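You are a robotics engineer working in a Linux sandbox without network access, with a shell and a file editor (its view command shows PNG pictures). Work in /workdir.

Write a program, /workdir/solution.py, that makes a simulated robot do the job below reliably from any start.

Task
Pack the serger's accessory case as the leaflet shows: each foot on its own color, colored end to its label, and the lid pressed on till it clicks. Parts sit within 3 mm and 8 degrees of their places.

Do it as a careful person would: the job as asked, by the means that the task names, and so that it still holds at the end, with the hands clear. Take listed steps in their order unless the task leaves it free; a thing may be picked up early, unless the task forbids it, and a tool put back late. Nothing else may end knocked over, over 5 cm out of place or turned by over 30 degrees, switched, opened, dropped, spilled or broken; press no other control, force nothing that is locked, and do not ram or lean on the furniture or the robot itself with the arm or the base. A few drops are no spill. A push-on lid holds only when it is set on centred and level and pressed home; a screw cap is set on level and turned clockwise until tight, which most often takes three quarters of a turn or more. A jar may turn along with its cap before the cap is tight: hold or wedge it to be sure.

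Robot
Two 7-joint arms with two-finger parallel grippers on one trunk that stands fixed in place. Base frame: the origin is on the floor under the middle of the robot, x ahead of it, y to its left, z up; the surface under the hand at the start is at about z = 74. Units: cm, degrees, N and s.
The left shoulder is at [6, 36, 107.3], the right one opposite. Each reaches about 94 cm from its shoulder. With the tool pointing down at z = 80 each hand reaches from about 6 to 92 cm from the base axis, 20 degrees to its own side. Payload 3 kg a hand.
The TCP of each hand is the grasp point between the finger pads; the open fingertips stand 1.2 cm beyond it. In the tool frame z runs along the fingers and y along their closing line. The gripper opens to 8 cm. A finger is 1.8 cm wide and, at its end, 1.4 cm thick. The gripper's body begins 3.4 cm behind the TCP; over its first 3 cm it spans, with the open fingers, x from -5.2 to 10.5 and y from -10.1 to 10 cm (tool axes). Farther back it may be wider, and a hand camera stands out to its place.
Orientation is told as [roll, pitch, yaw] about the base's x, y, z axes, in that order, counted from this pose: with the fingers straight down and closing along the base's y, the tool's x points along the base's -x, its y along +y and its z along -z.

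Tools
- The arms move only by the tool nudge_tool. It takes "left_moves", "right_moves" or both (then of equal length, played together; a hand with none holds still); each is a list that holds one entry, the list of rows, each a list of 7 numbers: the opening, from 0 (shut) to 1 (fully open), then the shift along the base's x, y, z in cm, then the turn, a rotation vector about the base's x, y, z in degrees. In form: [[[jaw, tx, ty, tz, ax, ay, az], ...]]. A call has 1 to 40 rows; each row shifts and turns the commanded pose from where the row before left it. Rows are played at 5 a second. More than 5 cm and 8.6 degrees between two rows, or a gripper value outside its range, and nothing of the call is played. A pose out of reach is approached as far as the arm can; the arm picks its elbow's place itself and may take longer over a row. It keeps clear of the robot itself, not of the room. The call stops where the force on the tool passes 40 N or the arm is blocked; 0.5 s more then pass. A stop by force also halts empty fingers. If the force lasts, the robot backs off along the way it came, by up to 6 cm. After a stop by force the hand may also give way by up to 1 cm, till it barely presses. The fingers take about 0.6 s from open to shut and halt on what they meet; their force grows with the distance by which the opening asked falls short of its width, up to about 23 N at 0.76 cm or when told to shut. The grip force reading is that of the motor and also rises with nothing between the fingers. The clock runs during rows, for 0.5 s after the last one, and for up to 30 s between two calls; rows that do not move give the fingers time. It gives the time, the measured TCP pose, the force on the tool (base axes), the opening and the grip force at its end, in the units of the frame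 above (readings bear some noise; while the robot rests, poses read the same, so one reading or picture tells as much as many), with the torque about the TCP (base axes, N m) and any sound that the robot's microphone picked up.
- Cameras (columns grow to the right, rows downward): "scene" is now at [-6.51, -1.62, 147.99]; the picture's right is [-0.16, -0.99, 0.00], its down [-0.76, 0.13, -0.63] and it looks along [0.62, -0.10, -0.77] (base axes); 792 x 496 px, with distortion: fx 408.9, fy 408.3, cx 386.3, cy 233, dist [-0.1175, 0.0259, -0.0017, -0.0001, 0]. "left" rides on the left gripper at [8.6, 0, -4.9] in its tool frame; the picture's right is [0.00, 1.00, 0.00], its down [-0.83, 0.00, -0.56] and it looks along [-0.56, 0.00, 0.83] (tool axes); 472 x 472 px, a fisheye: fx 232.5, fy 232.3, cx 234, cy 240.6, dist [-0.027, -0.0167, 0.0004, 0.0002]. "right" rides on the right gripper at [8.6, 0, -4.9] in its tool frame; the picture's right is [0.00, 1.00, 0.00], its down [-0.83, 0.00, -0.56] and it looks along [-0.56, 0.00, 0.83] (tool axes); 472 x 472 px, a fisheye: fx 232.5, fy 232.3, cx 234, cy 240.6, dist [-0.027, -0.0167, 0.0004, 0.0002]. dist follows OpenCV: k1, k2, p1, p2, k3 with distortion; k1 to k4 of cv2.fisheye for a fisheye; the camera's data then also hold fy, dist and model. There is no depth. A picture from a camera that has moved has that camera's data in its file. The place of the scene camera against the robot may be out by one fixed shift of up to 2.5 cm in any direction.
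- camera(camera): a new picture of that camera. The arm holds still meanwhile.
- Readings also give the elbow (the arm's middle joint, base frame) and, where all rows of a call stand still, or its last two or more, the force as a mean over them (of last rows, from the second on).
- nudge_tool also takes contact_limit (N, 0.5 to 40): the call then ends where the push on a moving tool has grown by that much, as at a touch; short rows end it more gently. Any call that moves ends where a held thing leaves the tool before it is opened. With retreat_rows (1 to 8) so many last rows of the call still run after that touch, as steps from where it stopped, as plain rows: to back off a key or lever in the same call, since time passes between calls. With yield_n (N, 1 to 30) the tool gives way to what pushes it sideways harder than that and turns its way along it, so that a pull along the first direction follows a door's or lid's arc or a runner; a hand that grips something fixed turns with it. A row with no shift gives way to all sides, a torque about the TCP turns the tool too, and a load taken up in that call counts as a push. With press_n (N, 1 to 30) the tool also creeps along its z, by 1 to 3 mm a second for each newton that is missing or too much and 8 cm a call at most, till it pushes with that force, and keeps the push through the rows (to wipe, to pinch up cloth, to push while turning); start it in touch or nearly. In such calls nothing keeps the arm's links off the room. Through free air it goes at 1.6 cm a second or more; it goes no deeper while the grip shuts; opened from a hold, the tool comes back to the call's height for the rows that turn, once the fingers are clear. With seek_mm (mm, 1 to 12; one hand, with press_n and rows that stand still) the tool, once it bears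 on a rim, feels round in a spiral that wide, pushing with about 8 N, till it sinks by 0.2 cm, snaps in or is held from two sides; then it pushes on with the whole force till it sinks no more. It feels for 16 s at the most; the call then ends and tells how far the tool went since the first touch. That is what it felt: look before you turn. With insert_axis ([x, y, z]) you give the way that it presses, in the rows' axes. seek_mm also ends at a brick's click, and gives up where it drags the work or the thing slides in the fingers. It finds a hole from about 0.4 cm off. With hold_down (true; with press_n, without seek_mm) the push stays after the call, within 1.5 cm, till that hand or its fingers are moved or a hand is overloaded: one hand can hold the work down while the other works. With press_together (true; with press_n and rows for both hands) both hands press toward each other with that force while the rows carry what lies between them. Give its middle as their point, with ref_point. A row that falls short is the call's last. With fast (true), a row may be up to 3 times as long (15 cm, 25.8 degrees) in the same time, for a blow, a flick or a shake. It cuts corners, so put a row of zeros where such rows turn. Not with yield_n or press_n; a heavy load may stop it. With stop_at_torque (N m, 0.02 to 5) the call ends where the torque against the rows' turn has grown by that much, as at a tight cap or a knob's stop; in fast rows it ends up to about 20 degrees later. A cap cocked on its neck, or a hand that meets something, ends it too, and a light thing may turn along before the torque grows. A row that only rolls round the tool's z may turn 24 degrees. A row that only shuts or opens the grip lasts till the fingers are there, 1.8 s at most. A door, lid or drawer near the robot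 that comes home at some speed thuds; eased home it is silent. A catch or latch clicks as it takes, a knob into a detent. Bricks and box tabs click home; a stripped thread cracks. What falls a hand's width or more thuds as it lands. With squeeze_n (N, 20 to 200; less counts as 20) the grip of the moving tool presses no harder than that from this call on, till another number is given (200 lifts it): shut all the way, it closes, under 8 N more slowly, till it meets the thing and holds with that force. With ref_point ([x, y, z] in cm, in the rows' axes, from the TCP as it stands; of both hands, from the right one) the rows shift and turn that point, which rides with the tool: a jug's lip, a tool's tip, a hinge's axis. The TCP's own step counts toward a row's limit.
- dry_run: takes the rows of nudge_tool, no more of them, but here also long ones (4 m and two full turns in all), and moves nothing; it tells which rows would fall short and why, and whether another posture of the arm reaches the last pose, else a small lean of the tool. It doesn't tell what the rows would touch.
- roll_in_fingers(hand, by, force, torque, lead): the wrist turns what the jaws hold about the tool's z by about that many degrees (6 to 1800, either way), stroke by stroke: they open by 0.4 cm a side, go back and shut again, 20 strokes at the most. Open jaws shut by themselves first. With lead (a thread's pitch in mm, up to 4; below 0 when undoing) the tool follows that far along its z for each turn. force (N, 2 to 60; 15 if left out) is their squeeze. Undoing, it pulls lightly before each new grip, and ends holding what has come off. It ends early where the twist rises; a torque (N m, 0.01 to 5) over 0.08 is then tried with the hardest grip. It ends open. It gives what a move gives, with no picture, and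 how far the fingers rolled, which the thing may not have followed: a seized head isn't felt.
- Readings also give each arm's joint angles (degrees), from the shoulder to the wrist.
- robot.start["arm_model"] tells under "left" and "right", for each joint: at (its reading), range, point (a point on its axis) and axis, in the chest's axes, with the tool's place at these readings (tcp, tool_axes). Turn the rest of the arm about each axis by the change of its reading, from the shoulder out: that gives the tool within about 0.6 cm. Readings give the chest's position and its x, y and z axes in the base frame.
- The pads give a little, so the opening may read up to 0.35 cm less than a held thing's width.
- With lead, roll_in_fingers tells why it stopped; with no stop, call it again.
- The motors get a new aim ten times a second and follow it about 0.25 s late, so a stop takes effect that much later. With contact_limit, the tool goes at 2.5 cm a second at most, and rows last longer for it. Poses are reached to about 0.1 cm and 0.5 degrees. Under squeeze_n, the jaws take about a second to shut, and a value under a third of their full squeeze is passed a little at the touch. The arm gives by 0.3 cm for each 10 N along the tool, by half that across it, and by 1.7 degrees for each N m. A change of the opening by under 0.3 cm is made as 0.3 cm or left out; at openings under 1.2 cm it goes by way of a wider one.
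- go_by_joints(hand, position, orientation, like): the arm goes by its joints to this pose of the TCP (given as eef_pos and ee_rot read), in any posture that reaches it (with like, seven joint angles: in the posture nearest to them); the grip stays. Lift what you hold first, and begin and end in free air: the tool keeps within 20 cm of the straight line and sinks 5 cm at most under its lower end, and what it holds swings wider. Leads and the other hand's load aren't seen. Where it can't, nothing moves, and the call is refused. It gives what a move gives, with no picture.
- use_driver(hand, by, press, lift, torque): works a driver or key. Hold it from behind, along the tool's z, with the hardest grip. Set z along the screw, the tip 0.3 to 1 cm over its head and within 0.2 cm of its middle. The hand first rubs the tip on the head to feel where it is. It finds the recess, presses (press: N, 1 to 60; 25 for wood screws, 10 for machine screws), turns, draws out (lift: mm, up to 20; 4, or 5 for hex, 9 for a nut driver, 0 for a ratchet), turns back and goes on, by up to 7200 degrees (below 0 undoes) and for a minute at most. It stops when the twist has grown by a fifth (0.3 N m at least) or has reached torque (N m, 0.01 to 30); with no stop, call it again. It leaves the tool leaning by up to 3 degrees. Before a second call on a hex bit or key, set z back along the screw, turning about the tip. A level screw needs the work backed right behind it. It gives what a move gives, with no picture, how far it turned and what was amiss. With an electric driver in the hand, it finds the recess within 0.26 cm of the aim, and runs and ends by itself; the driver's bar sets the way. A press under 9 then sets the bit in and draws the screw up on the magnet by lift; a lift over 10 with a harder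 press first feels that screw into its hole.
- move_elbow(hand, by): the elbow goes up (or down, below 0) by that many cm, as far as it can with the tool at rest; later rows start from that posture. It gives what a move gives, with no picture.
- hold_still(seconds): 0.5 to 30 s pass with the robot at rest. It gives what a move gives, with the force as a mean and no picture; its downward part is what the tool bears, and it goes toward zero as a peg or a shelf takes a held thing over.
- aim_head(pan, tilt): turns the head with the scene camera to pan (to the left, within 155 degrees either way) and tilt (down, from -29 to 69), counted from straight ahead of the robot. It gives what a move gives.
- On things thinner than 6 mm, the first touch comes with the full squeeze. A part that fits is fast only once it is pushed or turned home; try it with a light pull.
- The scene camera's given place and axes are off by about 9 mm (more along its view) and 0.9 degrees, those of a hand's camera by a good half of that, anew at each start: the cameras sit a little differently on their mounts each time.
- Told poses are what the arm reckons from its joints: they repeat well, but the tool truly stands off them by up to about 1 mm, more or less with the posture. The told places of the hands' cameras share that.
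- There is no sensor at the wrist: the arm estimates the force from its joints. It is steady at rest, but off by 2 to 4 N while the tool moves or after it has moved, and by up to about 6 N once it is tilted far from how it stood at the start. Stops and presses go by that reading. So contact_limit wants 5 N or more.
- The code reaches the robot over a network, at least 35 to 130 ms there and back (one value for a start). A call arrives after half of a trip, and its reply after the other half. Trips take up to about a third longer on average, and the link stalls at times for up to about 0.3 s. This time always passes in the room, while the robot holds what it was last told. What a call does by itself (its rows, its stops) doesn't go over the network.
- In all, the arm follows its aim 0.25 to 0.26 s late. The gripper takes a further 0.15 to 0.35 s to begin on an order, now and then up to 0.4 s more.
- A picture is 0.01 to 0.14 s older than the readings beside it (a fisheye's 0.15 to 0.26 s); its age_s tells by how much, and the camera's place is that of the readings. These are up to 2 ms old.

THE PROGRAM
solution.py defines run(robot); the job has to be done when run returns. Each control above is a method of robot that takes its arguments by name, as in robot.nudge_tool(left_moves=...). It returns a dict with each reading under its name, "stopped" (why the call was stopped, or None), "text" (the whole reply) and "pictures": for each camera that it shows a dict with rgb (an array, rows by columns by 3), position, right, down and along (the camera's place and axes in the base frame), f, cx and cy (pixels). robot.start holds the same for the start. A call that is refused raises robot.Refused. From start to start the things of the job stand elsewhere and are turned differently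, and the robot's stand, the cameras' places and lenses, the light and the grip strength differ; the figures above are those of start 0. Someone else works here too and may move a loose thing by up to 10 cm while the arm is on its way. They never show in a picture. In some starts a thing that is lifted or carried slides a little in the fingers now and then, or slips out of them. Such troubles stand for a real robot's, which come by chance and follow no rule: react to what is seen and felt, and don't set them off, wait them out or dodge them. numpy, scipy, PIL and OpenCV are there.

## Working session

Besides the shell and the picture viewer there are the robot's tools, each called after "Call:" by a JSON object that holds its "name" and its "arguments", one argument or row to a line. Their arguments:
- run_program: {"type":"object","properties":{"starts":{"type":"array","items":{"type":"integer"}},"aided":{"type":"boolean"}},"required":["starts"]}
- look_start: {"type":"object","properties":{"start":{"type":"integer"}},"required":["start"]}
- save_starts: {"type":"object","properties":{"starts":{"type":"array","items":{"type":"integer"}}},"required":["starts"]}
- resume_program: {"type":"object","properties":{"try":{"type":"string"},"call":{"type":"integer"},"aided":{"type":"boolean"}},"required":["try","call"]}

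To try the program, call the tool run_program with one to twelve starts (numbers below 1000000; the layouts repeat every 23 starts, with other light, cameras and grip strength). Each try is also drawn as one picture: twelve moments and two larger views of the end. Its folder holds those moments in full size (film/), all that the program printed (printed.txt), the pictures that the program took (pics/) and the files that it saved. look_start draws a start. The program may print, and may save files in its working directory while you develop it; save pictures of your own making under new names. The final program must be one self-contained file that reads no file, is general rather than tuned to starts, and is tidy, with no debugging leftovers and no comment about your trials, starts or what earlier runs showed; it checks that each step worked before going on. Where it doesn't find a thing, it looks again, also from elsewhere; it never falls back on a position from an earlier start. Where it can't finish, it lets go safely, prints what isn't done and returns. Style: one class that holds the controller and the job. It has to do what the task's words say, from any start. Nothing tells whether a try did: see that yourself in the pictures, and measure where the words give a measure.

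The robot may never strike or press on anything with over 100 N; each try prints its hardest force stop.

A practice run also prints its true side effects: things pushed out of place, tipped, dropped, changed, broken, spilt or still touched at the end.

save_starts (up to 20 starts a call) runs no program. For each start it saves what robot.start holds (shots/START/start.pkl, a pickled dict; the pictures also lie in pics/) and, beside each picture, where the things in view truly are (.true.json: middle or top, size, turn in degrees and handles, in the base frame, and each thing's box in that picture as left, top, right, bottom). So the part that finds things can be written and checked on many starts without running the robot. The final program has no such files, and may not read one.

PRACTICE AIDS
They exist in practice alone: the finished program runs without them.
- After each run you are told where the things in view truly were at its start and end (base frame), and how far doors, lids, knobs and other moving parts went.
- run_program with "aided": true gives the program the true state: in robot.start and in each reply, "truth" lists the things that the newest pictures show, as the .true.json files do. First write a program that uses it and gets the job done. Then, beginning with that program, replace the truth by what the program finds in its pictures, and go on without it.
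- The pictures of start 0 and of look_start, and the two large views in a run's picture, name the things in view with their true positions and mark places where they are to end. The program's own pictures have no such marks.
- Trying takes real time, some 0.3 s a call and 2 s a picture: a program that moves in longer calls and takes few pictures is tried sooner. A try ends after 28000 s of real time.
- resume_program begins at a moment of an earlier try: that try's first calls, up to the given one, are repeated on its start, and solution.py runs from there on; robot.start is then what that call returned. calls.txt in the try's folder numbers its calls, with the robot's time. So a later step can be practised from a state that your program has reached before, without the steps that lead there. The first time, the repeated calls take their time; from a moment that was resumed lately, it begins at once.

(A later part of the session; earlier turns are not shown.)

```bash
cd /workdir && sed -n 520,570p src/e_packer.py && cat src/d_planning.py
```

```text
        if cramped:
            self.park()
        if self.load:
            self.unload()

    def persist(self, step, *arguments):
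        """Repeats a step till it tells that it is done or the attempts are used up. Tells whether it is done."""
        self.failures = 0
        for _ in range(ATTEMPTS):
            try:
                self.get_clear()
                if step(*arguments):
                    return True
            except (RuntimeError, self.robot.Refused) as trouble:
                self.trouble, self.failures, self.upset = trouble, self.failures + 1, True
        return False

    def set_up(self):
        self.get_bearings()
        self.calibrate_camera()
        self.use('left')
        self.calibrate_camera()
        self.survey()
        self.upset = False
        return True

    def pack(self):
        """Seats the parts in the leaflet's order and, once all are seen in their places, the lid."""
        for _ in range(ROUNDS):
            for thing in PARTS:
                if thing.name not in self.packed:
                    self.persist(self.attempt, thing)
            self.persist(self.close)
            if LID.name in self.packed:
                return

    def withdraw(self):
        self.park()
        return True

    def do_job(self):
        if self.persist(self.set_up):
            self.pack()
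        self.persist(self.withdraw)
        missing = [name for name in THINGS if name not in self.packed]
        print(f'Not done: {", ".join(missing)} (last trouble: {self.trouble}).' if missing else 'The case is packed and shut.')


def run(robot):
    Packer(robot).do_job()

# ---------------------------------------------------------------------------------------------- planning

SIDES = {'left': 1, 'right': -1}
PARKING = {'left': (42, 40, 102), 'right': (40, -52, 102)}
PITCH_RANGE = (-27, 45)
APPROACH = 5.0
# The least height of the tool on long ways: it clears loose things wherever they may have been moved.
CRUISE = 83.0


def shoulder(hand):
    return np.array([6, 36 * SIDES[hand], 107.3])


def upright(yaw, pitch=0.0, roll=0.0, place=(0, 0, 0)):
    """Tool poses with the fingers down: rolled, then pitched about their closing line. Pitch lifts the camera."""
    turns = [pose_of(turn=np.multiply.outer(amount, axis)) for amount, axis in ((yaw, Z), (roll, X), (pitch + 180, Y))]
    return pose_of(place) @ turns[0] @ turns[1] @ turns[2]


def posture(hand, tools):
    """The arm's stretch from shoulder to wrist and its bearing, the tool's swing from upright and the sideways part of
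    that, the wrist's bend, its twist from the middle of its range, and the distance from the other, parked hand."""
    axis = tools[..., :3, 2]
    arm = tools[..., :3, 3] - 20.7 * axis - shoulder(hand)
    wrist = arm - 8.8 * unit(arm - (arm * axis).sum(-1, keepdims=True) * axis)
    stretch, outward, swing = norm(wrist, axis=-1), unit(arm * (1, 1, 0)), turn_between(-Z, axis)
    slope = np.arcsin(unit(wrist)[..., 2:]) - np.arccos(np.minimum(stretch / 78.6 + 6.07 / stretch, 1))[..., None] - 0.21
    yaw = heading(-(pose_of(turn=-swing) @ tools)[..., :3, 0])
    gap = tools[..., :2, 3] - next(place[:2] for other, place in PARKING.items() if other != hand)
    return Record(stretch=stretch, bearing=heading(arm), swing=swing, lean=abs((swing * outward).sum(-1)),
                  apart=np.minimum(norm(gap, axis=-1), norm(gap - 26 * axis[..., :2], axis=-1)),
                  bend=angle(outward * np.cos(slope) + Z * np.sin(slope), axis),
                  twist=((yaw - heading(arm)) * SIDES[hand] + 225) % 360 - 180)


def strain(hand, tools, longest=71.0):
    """A cost for coming near the arm's limits; infinite beyond them."""
    arm = posture(hand, tools)
    spare = 164 - abs(arm.twist)
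    cost = (0.3 * np.maximum(arm.stretch - 68, 0) + 0.15 * np.maximum(31 - arm.stretch, 0)
            + 0.025 * np.maximum(45 - spare + arm.lean * 30 / np.maximum(arm.bend, 20), 0)
            + 0.04 * np.maximum(25 - arm.bend, 0))
    within = (arm.stretch > 24) & (arm.stretch < longest) & (spare > 8) & (arm.apart > 26)
    return np.where(within & (tools[..., 1, 3] * SIDES[hand] > -26), cost, np.inf)


def between(hand, start, goal):
    """Tool poses, a row apart, on the straight way to the goal. The wrist turns the way that it can."""
    first, last = posture(hand, start), posture(hand, goal)

    def poses(count):
        shares = np.linspace(0, 1, count + 1)
        swung = pose_of(start[:3, 3] + np.outer(shares, goal[:3, 3] - start[:3, 3]),
                        first.swing + np.outer(shares, last.swing - first.swing))
        twists = first.twist + shares * (last.twist - first.twist)
        return swung @ upright(posture(hand, swung @ upright(0.0)).bearing + (twists - 45) * SIDES[hand])

    trial = poses(20)
    shifts, turns = change(trial[:-1], trial[1:])
    return poses(int(20 * max(norm(shifts, axis=1).max() / 4.4, norm(turns, axis=1).max() / 8)) + 1)[1:]


def room(points, obstacles):
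    """For each set of points: how far it stays from the table and the obstacles, up to 2 cm."""
    gaps = np.minimum(points[..., 2] - TABLE_TOP, 2)
    low, high = points.min((0, 1)) - 2, points.max((0, 1)) + 2
    for model, pose in obstacles:
        corners = carry(pose, model.corners)
        if (corners.max(0) > low).all() and (corners.min(0) < high).all():
            near = ((points > corners.min(0) - 2) & (points < corners.max(0) + 2)).all(-1)
            gaps[near] = np.minimum(gaps[near], clearance(model, pose, points[near]))
    return gaps.min(-1)


def finger_points(tools, openings):
    side = FINGER.edges + np.multiply.outer(np.broadcast_to(openings, len(tools)) / 2, Y)[:, None]
    return carry(tools, np.concatenate([side, side * (1, -1, 1)], 1))


def hand_room(tools, openings, obstacles):
    """The room round the hand; its body needs more of it than the fingers do."""
    return np.minimum(room(finger_points(tools, openings), obstacles), room(carry(tools, HAND.edges), obstacles) - 0.4)


def tightness(gaps, least, ample):
    return np.where(gaps < least, np.inf, np.maximum(ample - gaps, 0) / ample)


def best_first(costs, *penalties):
    """Indices from the lowest cost up. The penalties take long to reckon, so they are added a batch at a time."""
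    order = np.argsort(costs)[:np.isfinite(costs).sum()]
    for start in range(0, len(order), 150):
        chosen = order[start:start + 150]
        totals = costs[chosen]
        for penalty in penalties:
            if len(chosen):
                totals = totals + penalty(chosen)
                chosen, totals = chosen[np.isfinite(totals)], totals[np.isfinite(totals)]
        yield from chosen[np.argsort(totals)]


def route(hand, start, goal, opening, load, obstacles):
    """A path with room all along it: straight if it can be, else over the top. None if there is none."""
    def gaps(tools):
        spare = hand_room(tools, opening, obstacles)
        if load:
            spare = np.minimum(spare, room(carry(tools @ load.held, load.thing.model.edges[::3]), obstacles))
        return spare

    ends = gaps(np.array([start, goal]))
    low, high = sorted((start[2, 3], goal[2, 3]))
    detours = [[moved(end, (-back, 0, max(high, CRUISE) + rise - end[2, 3])) for end in (start, goal)]
               for back, rise in sorted(product((0, 6, 14), (0, 2, 5, 9, 15)), key=sum)]
    for detour in [[]] * int(low > CRUISE - 0.1 or norm((goal - start)[:2, 3]) < 12) + detours:
        corners = [start, *detour, goal]
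        legs = [between(hand, a, b) for a, b in zip(corners, corners[1:])]
        path = np.concatenate([poses for leg in legs for poses in (leg, leg[-1:])])
        halfway = moved(path[:-1], *[part / 2 for part in change(path[:-1], path[1:])])
        checked = np.concatenate([path, halfway])
        needed = np.min([ends[i] - 0.1 + norm(checked[:, :3, 3] - end[:3, 3], axis=1) / 5
                         for i, end in enumerate((start, goal))], 0)
        arm = posture(hand, checked)
        if arm.stretch.max() < 71.8 and arm.apart.min() > 23 and (gaps(checked) > np.minimum(needed, 1.2)).all():
            return path
    return None


def outlook(hand, tool, likeness, point, distance, obstacles):
    """A tool pose, turned much like the given one, from which the camera looks down on a point; None if there is none."""
    twist, pitch, bend, extra = combinations(range(-135, 136, 15), (0, -20, 15, 30), (-24, -12, 0, 10), (0, 3, 7))
    tools = upright(heading(point - shoulder(hand)) + (twist - 45) * SIDES[hand], pitch)
    sights = (tools @ MOUNT @ pose_of(turn=np.outer(-bend, X)))[:, :3, 2]
    tools = moved(tools, point - sights * (distance + extra)[:, None] - (tools @ MOUNT)[:, :3, 3])
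    costs = (strain(hand, tools) + likeness * abs(twist - posture(hand, tool).twist) / 200 + abs(twist - 45) / 400
             + abs(pitch) / 60 + np.maximum(angle(sights, -Z) - 22, 0) / 15 + abs(bend + 12) / 80 + extra / 6)
    return next((tools[i] for i in best_first(costs, lambda chosen: tightness(
        hand_room(tools[chosen], 8, obstacles), 1.2, 1.2))), None)


def side_view(hand, tool, obstacles):
    """The tool's pose turned by about a quarter round the vertical, or None if there is no room for that."""
    turn, back = combinations((90, -90, 65, -65), (0, 3))
    tools = moved(tool, np.outer(back, unit(shoulder(hand) - tool[:3, 3])), np.outer(turn, Z))
    costs = strain(hand, tools) + abs(abs(turn) - 90) / 25 + back / 3 + tightness(hand_room(tools, 8, obstacles), 1.2, 1.2)
    return tools[costs.argmin()] if np.isfinite(costs.min()) else None


def backed_off(tools, distance):
    """The tool poses, drawn up as steeply as the pads' plane allows."""
    closing = tools[..., :3, 1]
    return moved(tools, distance * unit(Z - closing * closing[..., 2:]))


def square_grips(thing):
    """Grips across a flat-lying thing that leave the fingertips room to put it into its pocket."""
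    side, play, spin, pitch, along = combinations((1, -1), (2.4, 1.2, 0.6), thing.spins, (-20, -10, 0, 10, 20),
                                                  thing.grips[:3])
    none = 0 * side
    return Record(side=side, play=play, spin=spin, pitch=pitch, along=along, axis=np.ones(len(side), int), skew=none,
                  roll=none, shift=none, reach=0.15,
                  costs=abs(pitch) / 25 + 0.8 * abs(along - thing.grips[0]) + 0.5 / play)


def free_grips(thing, pose, random, count=40000):
    """Grips drawn at random: also by the ends, askew, tilted or off centre."""
    axis = random.choice(np.flatnonzero(abs(pose[2, :3]) < 0.7), count)
    skew, roll, shift = random.uniform(-1, 1, (3, count)) ** 3 * [np.where(axis, 75, 18), [16] * count, [3] * count]
    pitch, play = random.uniform(*PITCH_RANGE, count), random.choice((2.4, 1.2, 0.6), count)
    along = np.where(axis, random.choice(thing.grips, count), 0)
    return Record(side=random.choice((1, -1), count), play=play, spin=0 * play, pitch=pitch, along=along, axis=axis,
                  skew=skew, roll=roll, shift=shift, reach=0.5,
                  costs=(abs(pitch) / 60 + abs(along - thing.grips[0]) / 4 + 0.5 / play + abs(skew) / 25 + abs(roll) / 30
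                         + abs(shift) / 3 + 0.6 * (axis == 0)))


def grasps(thing, pose, supports, grips):
    """For each grip: the tool's pose, its opening, and the thing's pose in the fingers once they have turned it square."""
    poses = pose @ pose_of(turn=np.outer(grips.spin, Z))
    across = grips.side[:, None] * poses[np.arange(len(poses)), :3, grips.axis]
    middle = carry(poses, (np.outer(grips.along, X) + thing.grip_height * Z)[:, None])[:, 0]
    tools = upright(heading(across) - 90 + grips.skew, grips.pitch, grips.roll)
    tools = moved(tools, middle - 0.85 * tools[:, :3, 2] + 0.75 * tools[:, 2, :1] * tools[:, :3, 0])
    lowest = carry(tools, [(-0.9, 0, 1.22), (0.9, 0, 1.22)])[..., 2].min(1)
    tools = moved(tools, np.outer(middle[:, 2] - grips.reach - lowest, Z))

    def span(places, half=1.3):
        points = carry((inv(tools) @ places).astype(np.float32), outline)
        inside = np.where(abs(points[..., 0]) < half, points[..., 1], 0)
        return inside.min(1), inside.max(1)

    outline = np.vstack([thing.model.corners, thing.model.edges]).astype(np.float32)
    outline = outline[outline[:, 2] > thing.grip_height - 0.65]
    outline = outline[np.unique(np.round(outline / (0.4, 0.2, 0.7)), axis=0, return_index=True)[1]]
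    squared = pose_of(middle, turn_between(across, tools[:, :3, 1])) @ pose_of(-middle) @ poses
    (low, high), (first, last) = span(poses), span(squared)
    sound = last - first < np.minimum(np.ptp(span(squared, 0.7), axis=0) + 0.4, 7.4)
    openings = np.minimum(high - low + grips.play + 2 * abs(grips.shift), 8)
    held = pose_of(np.outer(-(first + last) / 2, Y)) @ inv(tools) @ squared
    tools = tools @ pose_of(np.outer((low + high) / 2 + grips.shift, Y))

    tips = carry(tools, np.stack([np.c_[x + 0 * openings, sign * (openings / 2 + y), 1.22 + 0 * openings]
                                  for x, y, sign in product((-1.1, 1.1), (-0.2, 1.6), (-1, 1))], 1))
    raised = np.maximum(0.2 - (tips[..., 2] - ground_under(supports, tips)).min(1), 0)
    lifts = pose_of(np.outer(raised, Z))
    costs = grips.costs + 4 * abs(across[:, 2] - tools[:, 2, 1]) + np.where(sound & (raised < 0.55), 3 * raised, np.inf)
    return Record(tools=lifts @ tools, openings=openings, widths=last - first, held=inv(lifts @ tools) @ tools @ held,
                  sweeping=abs(grips.skew) / 10 + abs(grips.shift) > 0.5, costs=costs)


def levelling(held):
    """The tool's pitch and roll that bring a held thing nearest to upright with its length level, and how far off that
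    leaves it. A rolled hand cannot get down to the ground, so roll is only used where it gains much."""
    length, up = held[..., :3, 0], held[..., :3, 2]
    by_ends, across = np.arctan2(up[..., 0], -up[..., 2]), np.arctan(length[..., 2] / (length[..., 0] + 1e-9))
    pitch = np.clip(np.degrees(np.where(abs(length[..., 1]) > 0.7, by_ends, across)), *PITCH_RANGE)
    pitched = (upright(0.0, pitch) @ held)[..., :3, 2]
    roll = np.where((abs(pitched[..., 1]) > 0.8), np.sign(pitched[..., 1]) * 42, 0)
    return Record(pitch=pitch, roll=roll, tilt=angle((upright(0.0, pitch, roll) @ held)[..., :3, 2], Z))


def pick_penalties(thing, pose, options, obstacles):
    """Costs for a lack of room on the way down to a grasp, and for what the fingers and the thing sweep as they close."""
    def descent(distance):
        return lambda chosen: tightness(hand_room(backed_off(options.tools[chosen], distance), options.openings[chosen],
                                                  [*obstacles, (thing.model, pose)]), 0.08, 0.4) / 2

    def sweep(chosen):
        points = thing.model.edges[::3]
        before = room(carry(pose[None], points) + 0.4 * Z, obstacles)
        after = room(carry(options.tools[chosen] @ options.held[chosen], points) + 0.4 * Z, obstacles)
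        return np.where(options.sweeping[chosen] & (after < np.minimum(before, 0.1) - 0.1), np.inf, 0)

    def closing(chosen):
        openings = np.linspace(options.widths[chosen], options.openings[chosen], 3, endpoint=False)
        return np.where(np.min([room(finger_points(options.tools[chosen], each), obstacles) for each in openings], 0) < 0,
                        np.inf, 0)

    return [descent(0), sweep, closing, descent(1), descent(2.5), descent(APPROACH)]


def resting_place(hand, thing, held, opening, origin, seat, supports, obstacles):
    """A tool pose that sets a held thing down as upright as it can, on a free level place from which it can be seated."""
    x, y, yaw = combinations(range(37, 80, 3), range(-28, 37, 4), range(0, 360, 18))
    level = levelling(held)
    mat, tools = supports[0][1], upright(yaw, level.pitch, level.roll)
    tools = moved(tools, np.c_[x, y, TABLE_TOP + 0 * x] - (tools @ held)[:, :3, 3])
    rests = pose_of((tools @ held)[:, :3, 3], np.outer(heading((tools @ held)[:, :3, 0]), Z))
    grips = upright(np.array([0.0, 180.0]), place=Z * (thing.grip_height + 1))
    onward = np.min([strain(other, rests @ grip, 69) + np.minimum(strain(other, seat @ grip), 4)
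                     for other in SIDES for grip in grips], 0)
    costs = (strain(hand, tools) + 2 * np.minimum(onward, 5) + np.maximum(abs(x - 54) - 10, 0) / 20
             + np.hypot(x - origin[0], y - origin[1]) / 60 + angle(rests[:, :3, 0], seat[:3, 0]) / 200)
    margin = thing.model.high[:2] + np.clip(13 - thing.model.high[:2].max(), 0, 3)
    plot = np.array([(*(margin * shares), 0) for shares in product(np.linspace(-1, 1, 7), repeat=2)])

    def free_and_level(chosen):
        points = carry(rests[chosen], plot)
        ground = ground_under(supports, points)
        lowest = np.min([carry(tools[chosen] @ held, thing.model.corners)[..., 2].min(1) - 0.1,
                         finger_points(tools[chosen], opening)[..., 2].min(1) - 0.25,
                         carry(tools[chosen], HAND.corners)[..., 2].min(1) - 0.8], 0)
        tools[chosen, 2, 3] += ground.max(1) - lowest
        points[..., 2] = ground + 1
        usable = (np.ptp(ground, axis=1) == 0) & (ground.max(1) < TABLE_TOP + 1) & in_work_area(points, mat, 3).all(1)
        return np.where(usable, tightness(room(points, obstacles), 0.8, 0.8), np.inf)

    def roomy(chosen):
        later = np.min([room(carry(rests[chosen] @ grip, HAND.edges), obstacles) for grip in grips], 0)
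        return tightness(hand_room(tools[chosen], opening, obstacles), 0.1, 0.2) + tightness(later, 1, 2)

    return next((tools[i] for i in best_first(costs, free_and_level, roomy)), None)


def grip_plans(thing, pose, seat, supports, obstacles, active, tool, failures):
    """Plans to take a thing to its seat, best first; then plans to put it where that will be possible.
    Earlier failures shuffle the order, so that the same grip is not tried over and over."""
    random = np.random.default_rng(failures)
    ready = (thing is LID or pose[2, 2] > 0.9995) and is_low(pose) and failures % 5 < 4
    for direct in (True, False, False, False)[not ready:]:
        options = grasps(thing, pose, supports, square_grips(thing) if direct else free_grips(thing, pose, random))
        count, goals = len(options.costs), seat @ inv(options.held)
        costs = np.concatenate([options.costs + strain(hand, options.tools, 71.0 if direct else 71.6)
                                + (strain(hand, goals, 70.3) if direct else levelling(options.held).tilt / 8)
                                + (angle(options.tools[:, :3, 0], tool[:3, 0]) / 400 if hand == active else 0.8)
                                + random.uniform(0, 0.4 * min(failures, 3), count) for hand in SIDES])
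        penalties = pick_penalties(thing, pose, options, obstacles)
        if direct:
            penalties.append(lambda chosen: tightness(hand_room(moved(goals[chosen], 0.3 * Z), options.widths[chosen] + 0.3,
                                                                obstacles), -0.1, 0.3))
        ranked = best_first(costs, *[lambda chosen, penalty=penalty: penalty(chosen % count) for penalty in penalties])
        for i in islice(ranked, 10):
            hand, i = list(SIDES)[i // count], i % count
            goal = goals[i] if direct else resting_place(hand, thing, options.held[i], min(options.widths[i] + 1.5, 8),
                                                         pose[:3, 3], seat, supports, obstacles)
            if goal is not None:
                yield Record(thing=thing, hand=hand, direct=direct, grasp=options.tools[i], opening=options.openings[i],
                             width=options.widths[i], held=options.held[i], goal=goal)


def slide_plans(thing, pose, obstacles, can_be_gripped):
    """Plans to slide a thing over free ground, under the shut fingertips, to where it can be gripped."""
    hand = min(SIDES, key=lambda hand: norm(pose[:3, 3] - shoulder(hand)))
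    points, spots = carry(pose, thing.model.skin), carry(pose, np.outer(thing.grips, X) + thing.grip_height * Z)
    spots[:, 2] = [points[norm((points - spot)[:, :2], axis=1) < 1, 2].max() for spot in spots]
    which, yaw, pitch = combinations(range(len(spots)), range(0, 360, 10), range(0, 46, 9))
    tools = upright(yaw, pitch) @ pose_of((0.9, 0, -1.22))
    tools = moved(tools, spots[which.astype(int)])
    length, way = combinations((5, 10, 16), range(0, 360, 10))
    shifts = length[:, None] * pose_of(turn=np.outer(way + heading(pose[:3, 0]), Z))[:, :3, 0]
    costs = norm(pose[:3, 3] + shifts - shoulder(hand), axis=1) + abs(length - 10) / 5 + 2 * abs(np.sin(np.radians(way)))
    tried = 0
    for shift in shifts[np.argsort(costs)]:
        steps = np.outer(np.linspace(0, 1, 12), shift)
        gaps = room(points + 0.4 * Z + steps[:, None], obstacles)
        if gaps.min() < min(gaps[0], 0.3) - 0.02:
            continue
        ranked = best_first(strain(hand, tools, 71.5) + strain(hand, moved(tools, shift), 71.5) + which / 10, *[
            lambda chosen, step=step: tightness(hand_room(moved(tools[chosen], step), 0, obstacles), 0.4, 0.6)
            for step in steps[1::2]])
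        for i in islice(ranked, 1):
            tried += 1
            if can_be_gripped(moved(pose, shift)):
                yield Record(thing=thing, hand=hand, held=None, grasp=tools[i], opening=0, goal=moved(tools[i], shift))
        if tried > 12:
            return


def plans(thing, pose, seat, supports, obstacles, *situation):
    """Plans to grip a thing and, after these, plans to slide it."""
    def gripping(place):
        return grip_plans(thing, place, seat, supports, obstacles, *situation)

    yield from gripping(pose)
    yield from slide_plans(thing, pose, obstacles, lambda place: any(gripping(place)))
```

```bash
cd /workdir && cat src/c_vision.py
```

```text
# ------------------------------------------------------------------------------------------------ vision

MOUNT = pose_from_axes(Y, unit(np.array([-0.827, 0, -0.562])), unit(np.array([-0.562, 0, 0.827])), (8.6, 0, -4.88))


# Colours as log(red / green), log(blue / green) and log(brightness): their means, spreads and correlations.
SHADES = {'table': ((0.14, -0.22, 4.7), (0.025, 0.035, 0.35), (-0.6, -0.4, 0.3)),
          'mat': ((-0.30, -0.04, 4.1), (0.04, 0.025, 0.35), (0.4, -0.2, 0.2)),
          'wood': ((0.21, -0.35, 4.7), (0.04, 0.08, 0.41), (-0.7, -0.1, 0.4)),
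          'veiled mat': ((-0.19, 0.01, 4.4), (0.035, 0.025, 0.3), (0.4, -0.2, -0.1)),
          'veiled wood': ((0.05, -0.08, 4.6), (0.04, 0.045, 0.3), (-0.7, 0, 0)),
          'felt': ((0.09, -0.04, 4.1), (0.04, 0.065, 0.3), (-0.8, 0.2, -0.3)),
          'white': ((0.0, 0.01, 4.9), (0.022, 0.028, 0.35), (-0.6, -0.3, 0.4)),
          'steel': ((0.0, 0.03, 4.6), (0.045, 0.053, 0.5), (-0.5, -0.4, 0.6)),
          'black': ((-0.01, -0.01, 3.3), (0.1, 0.09, 0.52), (-0.2, 0.1, 0.5)),
          'sheen': ((-0.01, 0.05, 4.1), (0.04, 0.04, 0.3), (-0.5, -0.4, 0.6)),
          'cream': ((0.07, -0.39, 4.4), (0.05, 0.087, 0.47), (-0.4, -0.1, 0.6)),
          'brass': ((0.27, -1.08, 4.4), (0.11, 0.27, 0.43), (-0.5, 0.2, 0.4)),
          'pink': ((0.49, 0.24, 4.8), (0.057, 0.032, 0.47), (0.3, -0.3, 0.3)),
          'red': ((1.08, -0.09, 4.4), (0.27, 0.14, 0.45), (-0.2, -0.3, 0.4)),
          'orange': ((0.66, -0.78, 4.5), (0.12, 0.33, 0.46), (-0.8, -0.4, 0.4)),
          'yellow': ((0.27, -1.16, 4.6), (0.062, 0.44, 0.42), (-0.8, -0.6, 0.3)),
          'green': ((-0.70, -0.65, 3.9), (0.24, 0.17, 0.5), (0.6, 0.3, 0.5)),
          'blue': ((-0.31, 0.59, 4.3), (0.16, 0.13, 0.5), (-0.85, -0.2, 0.2)),
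          'purple': ((0.36, 0.69, 4.2), (0.11, 0.17, 0.52), (0.8, -0.4, -0.2))}
# Materials that can show in more shades than their own.
LOOKS = {'knob': ('wood', 'table'), 'clear': ('veiled mat', 'veiled wood'), 'print': ('white', 'felt', 'black'),
         'gloss': ('black', 'sheen'), 'sole': ('steel', 'white')}
ON_GROUND = (0.5, 0.5, 0.02, 0.1, 0.1, 4)
USUAL_TINT = np.array([0.07, -0.12])


def likelihood(colours, shade):
    mean, spread, (a, b, c) = SHADES[shade]
    whitening = np.float32(inv(np.linalg.cholesky(np.outer(spread, spread) * [[1, a, b], [a, 1, c], [b, c, 1]])))
    distances = cv2.transform(cv2.transform(colours - np.float32(mean), whitening) ** 2, np.ones((1, 3)))
    return (1 + distances / 6) ** -4.5 * np.linalg.det(whitening)


def commonness(shade):
    return 1 if shade in ('table', 'mat', 'wood') else 0.08


def view_of(picture, mount, tint):
    """A hand camera's picture, with the tool's pose at that moment and the calibrated camera pose."""
    axes = Rotation.from_matrix(np.column_stack([picture['right'], picture['down'], picture['along']])).as_matrix()
    tool = pose_from_axes(*axes.T, picture['position']) @ inv(MOUNT)
    rgb = np.asarray(picture['rgb'], np.float32)
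    logs = np.log(cv2.GaussianBlur(rgb, (0, 0), 0.8) / np.exp(np.float32([tint[0], 0, tint[1]])) + 1.5)
    centre = np.array([picture['cx'], picture['cy']])
    rows, columns = np.indices(rgb.shape[:2])
    colour = np.dstack([logs[..., ::2] - logs[..., 1:2], logs.max(-1)])
    return Record(light=cv2.GaussianBlur((rgb / 255) ** 2.2, (0, 0), 0.6), colour=colour,
                  all_shades=1 + sum(likelihood(colour, shade) * commonness(shade) for shade in SHADES),
                  usable=((np.hypot(columns - centre[0], rows - centre[1]) < 222) & (rows < 375)).astype(np.uint8),
                  tool=tool, camera=tool @ mount, focus=np.array([picture['f'], picture['fy']]), centre=centre,
                  lens=np.r_[np.asarray(picture['dist'])[::-1], 1])


def project(view, points, camera=None):
    local = carry(inv(view.camera if camera is None else camera), points)
    off_axis = np.hypot(local[..., 0], local[..., 1]) + 1e-9
    bend = np.minimum(np.arctan2(off_axis, local[..., 2]), 1.4)
    return local[..., :2] * (bend * np.polyval(view.lens, bend * bend) / off_axis)[..., None] * view.focus + view.centre


def rays_of(view, pixels):
    flat = (pixels - view.centre) / view.focus
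    bend = radius = norm(flat, axis=-1, keepdims=True) + 1e-9
    for _ in range(5):
        bend = radius / np.polyval(view.lens, bend * bend)
    return np.concatenate([flat * np.sin(bend) / radius, np.cos(bend)], -1) @ view.camera[:3, :3].T


def sample(image, pixels):
    """The image's values at an array of pixel places."""
    rows = np.asarray(pixels, np.float32).reshape(-1, pixels.shape[-2], 2)
    values = cv2.remap(image, rows, None, cv2.INTER_LINEAR)
    return values.reshape(pixels.shape[:-1] + image.shape[2:])


def silhouette(view, bodies):
    """The pixels that show convex bodies, each given by its corners, with a rim round them."""
    covered = np.zeros_like(view.usable)
    for corners in bodies:
        points = (corners[:, None] + corners).reshape(-1, 3) / 2
        points = points[carry(inv(view.camera), points)[:, 2] > 0]
        if len(points):
            cv2.fillConvexPoly(covered, cv2.convexHull(project(view, points).round().astype(np.int32)), 1)
    return cv2.dilate(covered, np.ones((7, 7), np.uint8))


def screened(view, things):
    """The view without the pixels that show these models at these poses."""
    bodies = [carry(pose, rings.reshape(-1, 3)) for model, pose in things for _, rings in model.solids]
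    return altered(view, usable=view.usable & ~silhouette(view, bodies))


def without_floor(view, mat):
    """The view without what lies beyond the table's near edge."""
    rays = rays_of(view, np.dstack(np.indices(view.usable.shape)[::-1]))
    inward = np.cross(carry(mat, X * WORK_AREA[0, 0]) - view.camera[:3, 3], mat[:3, 1])
    return altered(view, usable=view.usable & (rays @ inward > 0))


def against_case(view, case):
    """The view, told where the case's own colours are, so that they do not pass for parts."""
    all_shades = view.all_shades.copy()
    for name in set(CASE.materials) - {'wood'}:
        where = silhouette(view, [carry(case, rings[1]) for material, rings in CASE.solids if material == name]) > 0
        if where.any():
            all_shades[where] += likelihood(view.colour[where][None], name)[0]
    return altered(view, all_shades=all_shades)


def evidence(view, material):
    """Per pixel, from -1 to 1: whether it shows this material rather than another. Blur eats into the rims of things,
    so these are widened. Steel mirrors what is round it and the lid is faint, so they count less; bright dots are
    small but telling, and count more."""
    if material == 'dot':
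        contrast = cv2.morphologyEx(view.colour[..., 2], cv2.MORPH_TOPHAT, np.ones((9, 9)))
        verdict = np.clip(cv2.dilate(contrast, np.ones((4, 4))) / 0.25 - 2, -1, 1)
    else:
        looks = {shade: likelihood(view.colour, shade) for shade in LOOKS.get(material, [material])}
        own, other = sum(looks.values()), view.all_shades - sum(looks[shade] * commonness(shade) for shade in looks)
        verdict = (own - other) / (own + other)
    verdict = cv2.dilate(verdict, cv2.getStructuringElement(cv2.MORPH_CROSS, (3, 3)))
    gain, bias = {'steel': (0.4, 0.1), 'sole': (0.7, 0), 'clear': (0.05, 0), 'dot': (5, 0)}.get(material, (1, 0))
    return (gain * verdict + bias) * view.usable


def support(model, poses, view, maps):
    """For a stack of poses: the area (square cm) by which the picture speaks for each, and the area in sight."""
    eyes = carry(inv(poses), view.camera[None, :3, 3])
    sight = (eyes - model.skin).astype(np.float32)
    distances = norm(sight, axis=-1)
    areas = np.maximum((sight * model.facets).sum(-1), 0) * (distances.mean() / distances) ** 2 / distances
    ways, which = np.unique(np.round(unit(eyes[:, 0]) * 3), axis=0, return_inverse=True)
    areas *= np.array([exposed(model, tuple(way)) for way in ways])[which.ravel()]
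    pixels = project(view, carry(poses, model.skin))
    total = sum((sample(maps[name], pixels[:, model.paint == name]) * areas[:, model.paint == name]).sum(1)
                for name in maps)
    return total, (sample(view.usable, pixels) * areas).sum(1)


def evidence_maps(model, view):
    return {name: evidence(view, name) for name in set(model.paint)}


def climb(worth, spread, rounds=7, count=160):
    """The step of the highest worth, by drawing ever closer around the best draws."""
    random, step, spread = np.random.default_rng(0), np.zeros(len(spread)), np.array(spread, float)
    for _ in range(rounds):
        draws = np.vstack([step, step + random.normal(size=(count, len(step))) * spread])
        best = draws[np.argsort(-worth(draws))[:count // 8]]
        step, spread = best.mean(0), 0.7 * best.std(0) + 0.3 * spread
    return step


def patches(view, material, height):
    """Middles of the patches of a material, taken to lie at this height, with their areas; largest first."""
    mask = cv2.morphologyEx((evidence(view, material) > 0.2).astype(np.uint8), cv2.MORPH_OPEN, np.ones((4, 4)))
    _, _, stats, middles = cv2.connectedComponentsWithStats(mask)
    rays, eye = rays_of(view, middles[1:]), view.camera[:3, 3]
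    depths = (height - eye[2]) / np.minimum(rays[:, 2], -1e-3)
    areas = stats[1:, 4] * (depths / view.focus[0]) ** 2
    return [(eye + rays[i] * depths[i], areas[i]) for i in np.argsort(-areas) if rays[i, 2] < -0.4]


def search(thing, place, views, supports):
    """The pose that best explains a patch of the thing's mark near a place, and what speaks for that pose."""
    model, maps = thing.model, [evidence_maps(thing.model, view) for view in views]

    def worth(poses):
        return np.mean([support(model, poses, view, known)[0] for view, known in zip(views, maps)], 0)

    def varied(start, steps):
        poses = moved(start, np.c_[steps[:, :2], 0 * steps[:, 0]], steps[:, 2:])
        return settled(model, moved(poses, start[:3, :3] @ mark - poses[:, :3, :3] @ mark), supports)

    mark, slack, results = model.skin[model.paint == thing.mark].mean(0), 0.3 + 0.08 * model.high[0], []
    for roll, doubt in thing.rests:
        starts = pose_of(turn=np.outer(np.arange(0, 360, 15), Z)) @ pose_of(turn=X * roll)
        starts = settled(model, moved(starts, place - starts[:, :3, :3] @ mark), supports)
        sight = place - views[0].camera[:3, 3]
        starts = settled(model, moved(starts, np.outer(carry(starts, mark[None])[:, 0, 2] - place[2], sight / sight[2])),
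                         supports)
        first = worth(starts)
        rival = np.argmax(np.where(starts[:, :3, 0] @ starts[first.argmax(), :3, 0] < 0.5, first, -np.inf))
        for start in starts[[first.argmax(), rival]]:
            def tilt_worth(steps):
                return worth(varied(start, steps)) - 0.015 * norm(steps[:, 2:4], axis=1)
            step = climb(tilt_worth, (slack, slack, thing.tilt, thing.tilt, 12))[None]
            results.append((tilt_worth(step)[0] - doubt, varied(start, step)[0]))
    return max(results, key=lambda result: result[0])


def find_mat(views, near):
    maps = [evidence_maps(MAT, view) for view in views]

    def placed(steps):
        return pose_of(np.r_[near[:2], TABLE_TOP] + steps * (1, 1, 0), steps * Z)

    step = climb(lambda steps: sum(support(MAT, placed(steps), view, known)[0] for view, known in zip(views, maps)),
                 (8, 8, 5), rounds=9, count=64)
    return fit(MAT, placed(step), views, ON_GROUND, reaches=(8, 5, 3, 2))


def find_leaflet(views, mat):
    """The leaflet's pose, from the white foot of its front page with bare table round it; None if there is none."""
    maps = [{'white': white, 'bare': -white} for white in (evidence(view, 'white') for view in views)]

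    def placed(steps):
        return mat @ pose_of(X * (MAT.high[0] + 5) + steps * (1, 1, 0), steps * Z)

    def counted(steps):
        return sum(np.array(support(LEAFLET_FOOT, placed(steps), view, known)) for view, known in zip(views, maps))

    step = climb(lambda steps: counted(steps)[0], (3, 12, 4), rounds=10)
    total, area = counted(step[None])[:, 0]
    return fit(LEAFLET, placed(step), views, ON_GROUND, reaches=(5, 3, 2)) if total > 0.5 * area else None


def find_edges(model, pose, view, reach):
    """Model points on visible edges, each with the edge's normal in the picture and where it was found."""
    eye, points = view.camera[:3, 3], carry(pose, model.edges)
    pixels = project(view, points)
    normals = unit(project(view, carry(pose, model.edges + 0.01 * model.tangents)) - pixels)[:, ::-1] * (1, -1)
    (depth_a, face_a), (depth_b, face_b) = [cast(model, pose, eye, rays_of(view, pixels + side * normals))
                                            for side in (-0.6, 0.6)]
    depth_a, depth_b = np.minimum(depth_a, 1e3), np.minimum(depth_b, 1e3)
    outline = abs(depth_a - depth_b) > 0.6
    seam = model.materials[model.owner[face_a]] != model.materials[model.owner[face_b]]
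    crease = (model.planes[face_a, :3] * model.planes[face_b, :3]).sum(1) < 0.7
    on_surface = abs(np.minimum(depth_a, depth_b) - norm(points - eye, axis=1)) < 0.25
    keep = np.flatnonzero(on_surface & (outline | seam | crease) & (sample(view.usable, pixels) > 0))
    steps = np.arange(-reach - 1.5, reach + 1.6, 0.5)
    lines = pixels[keep, None] + normals[keep, None] * steps[:, None]
    if not len(keep):
        return Record(points=points[:0], normals=normals[:0], found=pixels[:0], weights=np.zeros(0))
    profile = sample(view.light, lines)
    slope = norm(profile[:, 2:] - profile[:, :-2], axis=-1)
    before, middle, after = slope[:, :-2], slope[:, 1:-1], slope[:, 2:]
    peaks = np.where((middle >= before) & (middle > after), middle, 0)
    best = (peaks * np.exp(-(steps[2:-2] / reach) ** 2)).argmax(1)
    before, peak, after = [values[np.arange(len(keep)), best] for values in (before, peaks, after)]
    offset = steps[2:-2][best] + 0.25 * np.clip((after - before) / (2 * peak - before - after + 1e-9), -1, 1)
    return Record(points=model.edges[keep], normals=normals[keep], found=pixels[keep] + normals[keep] * offset[:, None],
                  weights=np.minimum(2 * peak / (profile.mean((1, 2)) + 0.01), 1) * np.where((outline | seam)[keep], 1, 0.6))


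def edge_gaps(edges, pose, view, camera=None):
    return ((project(view, carry(pose, edges.points), camera) - edges.found) * edges.normals).sum(1)


def descend(gaps_of, weights, step, spread, reach):
    """Gauss-Newton steps on edge gaps, heedless of mistaken edges and held near zero by the spread."""
    for _ in range(3):
        gaps = gaps_of(step)
        slopes = np.array([gaps_of(step + nudge) - gaps for nudge in np.eye(len(step)) * 1e-3]) / 1e-3
        weighted = slopes * weights ** 2 / (1 + (gaps * 4 / reach) ** 2)
        step = step - np.linalg.solve(weighted @ slopes.T + np.diag(spread ** -2.0), weighted @ gaps + step / spread ** 2)
    return step


def fit(model, pose, views, spread, anchor=None, reaches=(5, 4, 3, 2, 2)):
    """Fits a pose to edges. It is held near the anchor by a spread for each of the anchor's own six axes."""
    anchor = pose if anchor is None else anchor

    def gaps_of(step):
        trial = anchor @ pose_of(step[:3], step[3:])
        return np.concatenate([edge_gaps(edges, trial, view) for edges, view in zip(found, views)])

    for reach in reaches:
        found = [find_edges(model, pose, view, reach) for view in views]
        step = descend(gaps_of, np.concatenate([edges.weights for edges in found]),
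                       np.r_[change(np.eye(4), inv(anchor) @ pose)], np.array(spread, float), reach)
        pose = anchor @ pose_of(step[:3], step[3:])
    return pose


def calibrate(views, mount, case, reaches=(9, 6, 6, 4, 3, 2, 2)):
    """Fits the camera's place on the hand and the case's place on the mat to several views of the case: roughly to
    its colours, then to its edges."""
    def varied(step):
        on_mat = step[..., 6:]
        return mount @ pose_of(step[..., :3], step[..., 3:6]), moved(case, on_mat * (1, 1, 0), on_mat * Z)

    def worth(steps):
        mounts, cases = varied(steps)
        return sum(support(CASE, view.camera @ inv(view.tool @ mounts) @ cases, view, known)[0]
                   for view, known in zip(views, maps))

    def gaps_of(step):
        new_mount, new_case = varied(step)
        return np.concatenate([edge_gaps(edges, new_case, view, view.tool @ new_mount)
                               for edges, view in zip(found, views)])

    maps = [evidence_maps(CASE, view) for view in views]
    mount, case = varied(climb(worth, (0.7, 0.7, 0.7, 0.3, 0.3, 0.3, 0.7, 0.7, 1), rounds=6, count=96))
    for reach in reaches:
        found = [find_edges(CASE, case, altered(view, camera=view.tool @ mount), reach) for view in views]
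        weights = np.concatenate([edges.weights for edges in found])
        mount, case = varied(descend(gaps_of, weights, np.zeros(9), np.ones(9), reach))
    return mount, case


def sharpness(model, pose, view):
    """From 0 to 1: the share of the model's visible edges that the picture shows just where they should be."""
    edges = find_edges(model, pose, view, 3)
    return np.minimum(2.5 * edges.weights, 1) @ np.exp(-(edge_gaps(edges, pose, view) / 0.9) ** 2) / (len(edges.weights) + 3)


def tint_of(views, case):
    """The colour cast that is left in these views of the case's wood."""
    points, hues = carry(case, CASE.skin[(CASE.paint == 'wood') & (CASE.skin[:, 2] > 1.9)]), []
    for view in views:
        pixels = project(view, points)
        hues.append(sample(view.colour, pixels)[sample(view.usable, pixels) > 0, :2])
    return np.median(np.vstack(hues), 0) - (0.22, -0.33)


def find_case(model, views):
    """The case's rough pose, from the colours of its pockets and borne out by its edges, or None."""
    results = [(*search(Record(model=model, mark=colour, rests=[(0, 0)], tilt=0), place, [view],
                        [(MAT, pose_of((*place[:2], TABLE_TOP)))]), view)
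               for view in views for colour in ('purple', 'blue', 'red')
               for place, area in patches(view, colour, TABLE_TOP + 2.9)[:3]
               if 1 < area < 20 and 30 < place[0] < 100 and abs(place[1]) < 40]
    for _, pose, view in sorted(results, key=lambda result: -result[0])[:3]:
        if sharpness(model, fit(model, pose, [view], (1, 1, 1, 2, 2, 3), reaches=(9, 6, 4, 3, 2)), view) > 0.42:
            return pose
    return None


def nearest_views(views, place, count):
    """The views that show a place best."""
    def flaw(view):
        pixel = project(view, place[None])
        return norm(view.camera[:3, 3] - place) + norm(pixel - view.centre) / 20 + 100 * (sample(view.usable, pixel)[0] == 0)
    return sorted(views, key=flaw)[:count]


def lies_level(model, pose, supports):
    """Whether the middle of the model is borne by the highest ground under it."""
    corners = carry(pose, model.corners)
    return ground_under(supports, (corners + middle_of(model, pose)) / 2).min() == ground_under(supports, corners).max()


def locate(thing, place, views, supports):
    """The thing's pose near a place and how much speaks for it. If it lies level, the first view's edges refine it."""
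    worth, pose = search(thing, place, views, supports)
    upward = abs(pose[2, :3]).argmax()
    middle = middle_of(thing.model, pose)
    turn = turn_between(pose[:3, upward] * np.sign(pose[2, upward]), Z)
    flat = settled(thing.model, (pose_of(middle, turn) @ pose_of(-middle) @ pose)[None], supports)[0]
    if lies_level(thing.model, flat, supports):
        vertical = np.arange(3) == upward
        pose = fit(thing.outline, flat, views[:1], np.r_[np.where(vertical, 0.02, 0.4), np.where(vertical, 5, 0.1)])
    return Record(pose=pose, worth=worth)


def fit_at_seat(thing, seat, views):
    """Fits a part to the edges at its seat, starting from each way in which it may lie in it or be caught on its rim.
    Tells the best pose, whether the pictures show the part distinctly there, and whether that pose is the seated one."""
    model, above_rim = thing.model, thing.model.edges[:, 2] > thing.depth + 0.05
    crown, tip = altered(model, edges=model.edges[above_rim], tangents=model.tangents[above_rim]), 14 / model.high[0]
    ways = [((0.35, 0, 0.25), -tip * Y), ((0.45, 0, 0.5), 0 * Y), ((0, 0.3, 0.3), 20 * X), ((0, 0.45, 0.5), 42 * X)]
    starts = [pose_of(np.multiply(shift, (side, side, 1)), side * turn) for shift, turn in ways for side in (1, -1)]
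    poses = [fit(crown, seat @ start, views, (0.2, 0.2, 0.15, 5, 3, 3), reaches=(4, 3, 2, 2)) for start in [np.eye(4), *starts]]
    scores = np.array([np.mean([sharpness(crown, pose, view) for view in views]) for pose in poses])
    home = norm(carry(np.array(poses), crown.edges) - carry(seat, crown.edges), axis=-1).max(1) < 0.43
    best = np.argmax(scores + 0.01 * home)
    return Record(pose=poses[best], distinct=scores[best] > 0.42, seated=scores[best] > 0.42 and home[best])


def in_work_area(points, mat, margin=0.0):
    local = carry(inv(mat), points)[..., :2]
    return ((local > WORK_AREA[0] + margin) & (local < WORK_AREA[1] - margin)).all(-1)


def spot(thing, views, mat, supports):
    """The likeliest sighting of a thing anywhere in these views, or None."""
    places, marked = [], thing.model.paint == thing.mark
    height = TABLE_TOP + 0.5 + max(thing.model.skin[marked, 2].mean(), 0.7)
    size = np.maximum(np.c_[thing.model.facets, -thing.model.facets][marked], 0).sum(0).max()
    seen = [(place, area) for view in views for place, area in patches(view, thing.mark, height)
            if 0.1 < area / size < 4 and in_work_area(place, mat)]

    def promise(patch):
        """The best patches are of the right size, and other views have such a patch there too."""
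        return sum(np.exp(-np.log(area / size) ** 2 - (norm(place - patch[0]) / 1.5) ** 2) for place, area in seen)

    for place, _ in sorted(seen, key=promise, reverse=True):
        if all(norm(place - other) > 3 for other in places):
            places.append(place)
    return max((locate(thing, place, nearest_views(views, place, 2), supports) for place in places[:6]),
               key=lambda sighting: sighting.worth, default=None)
```

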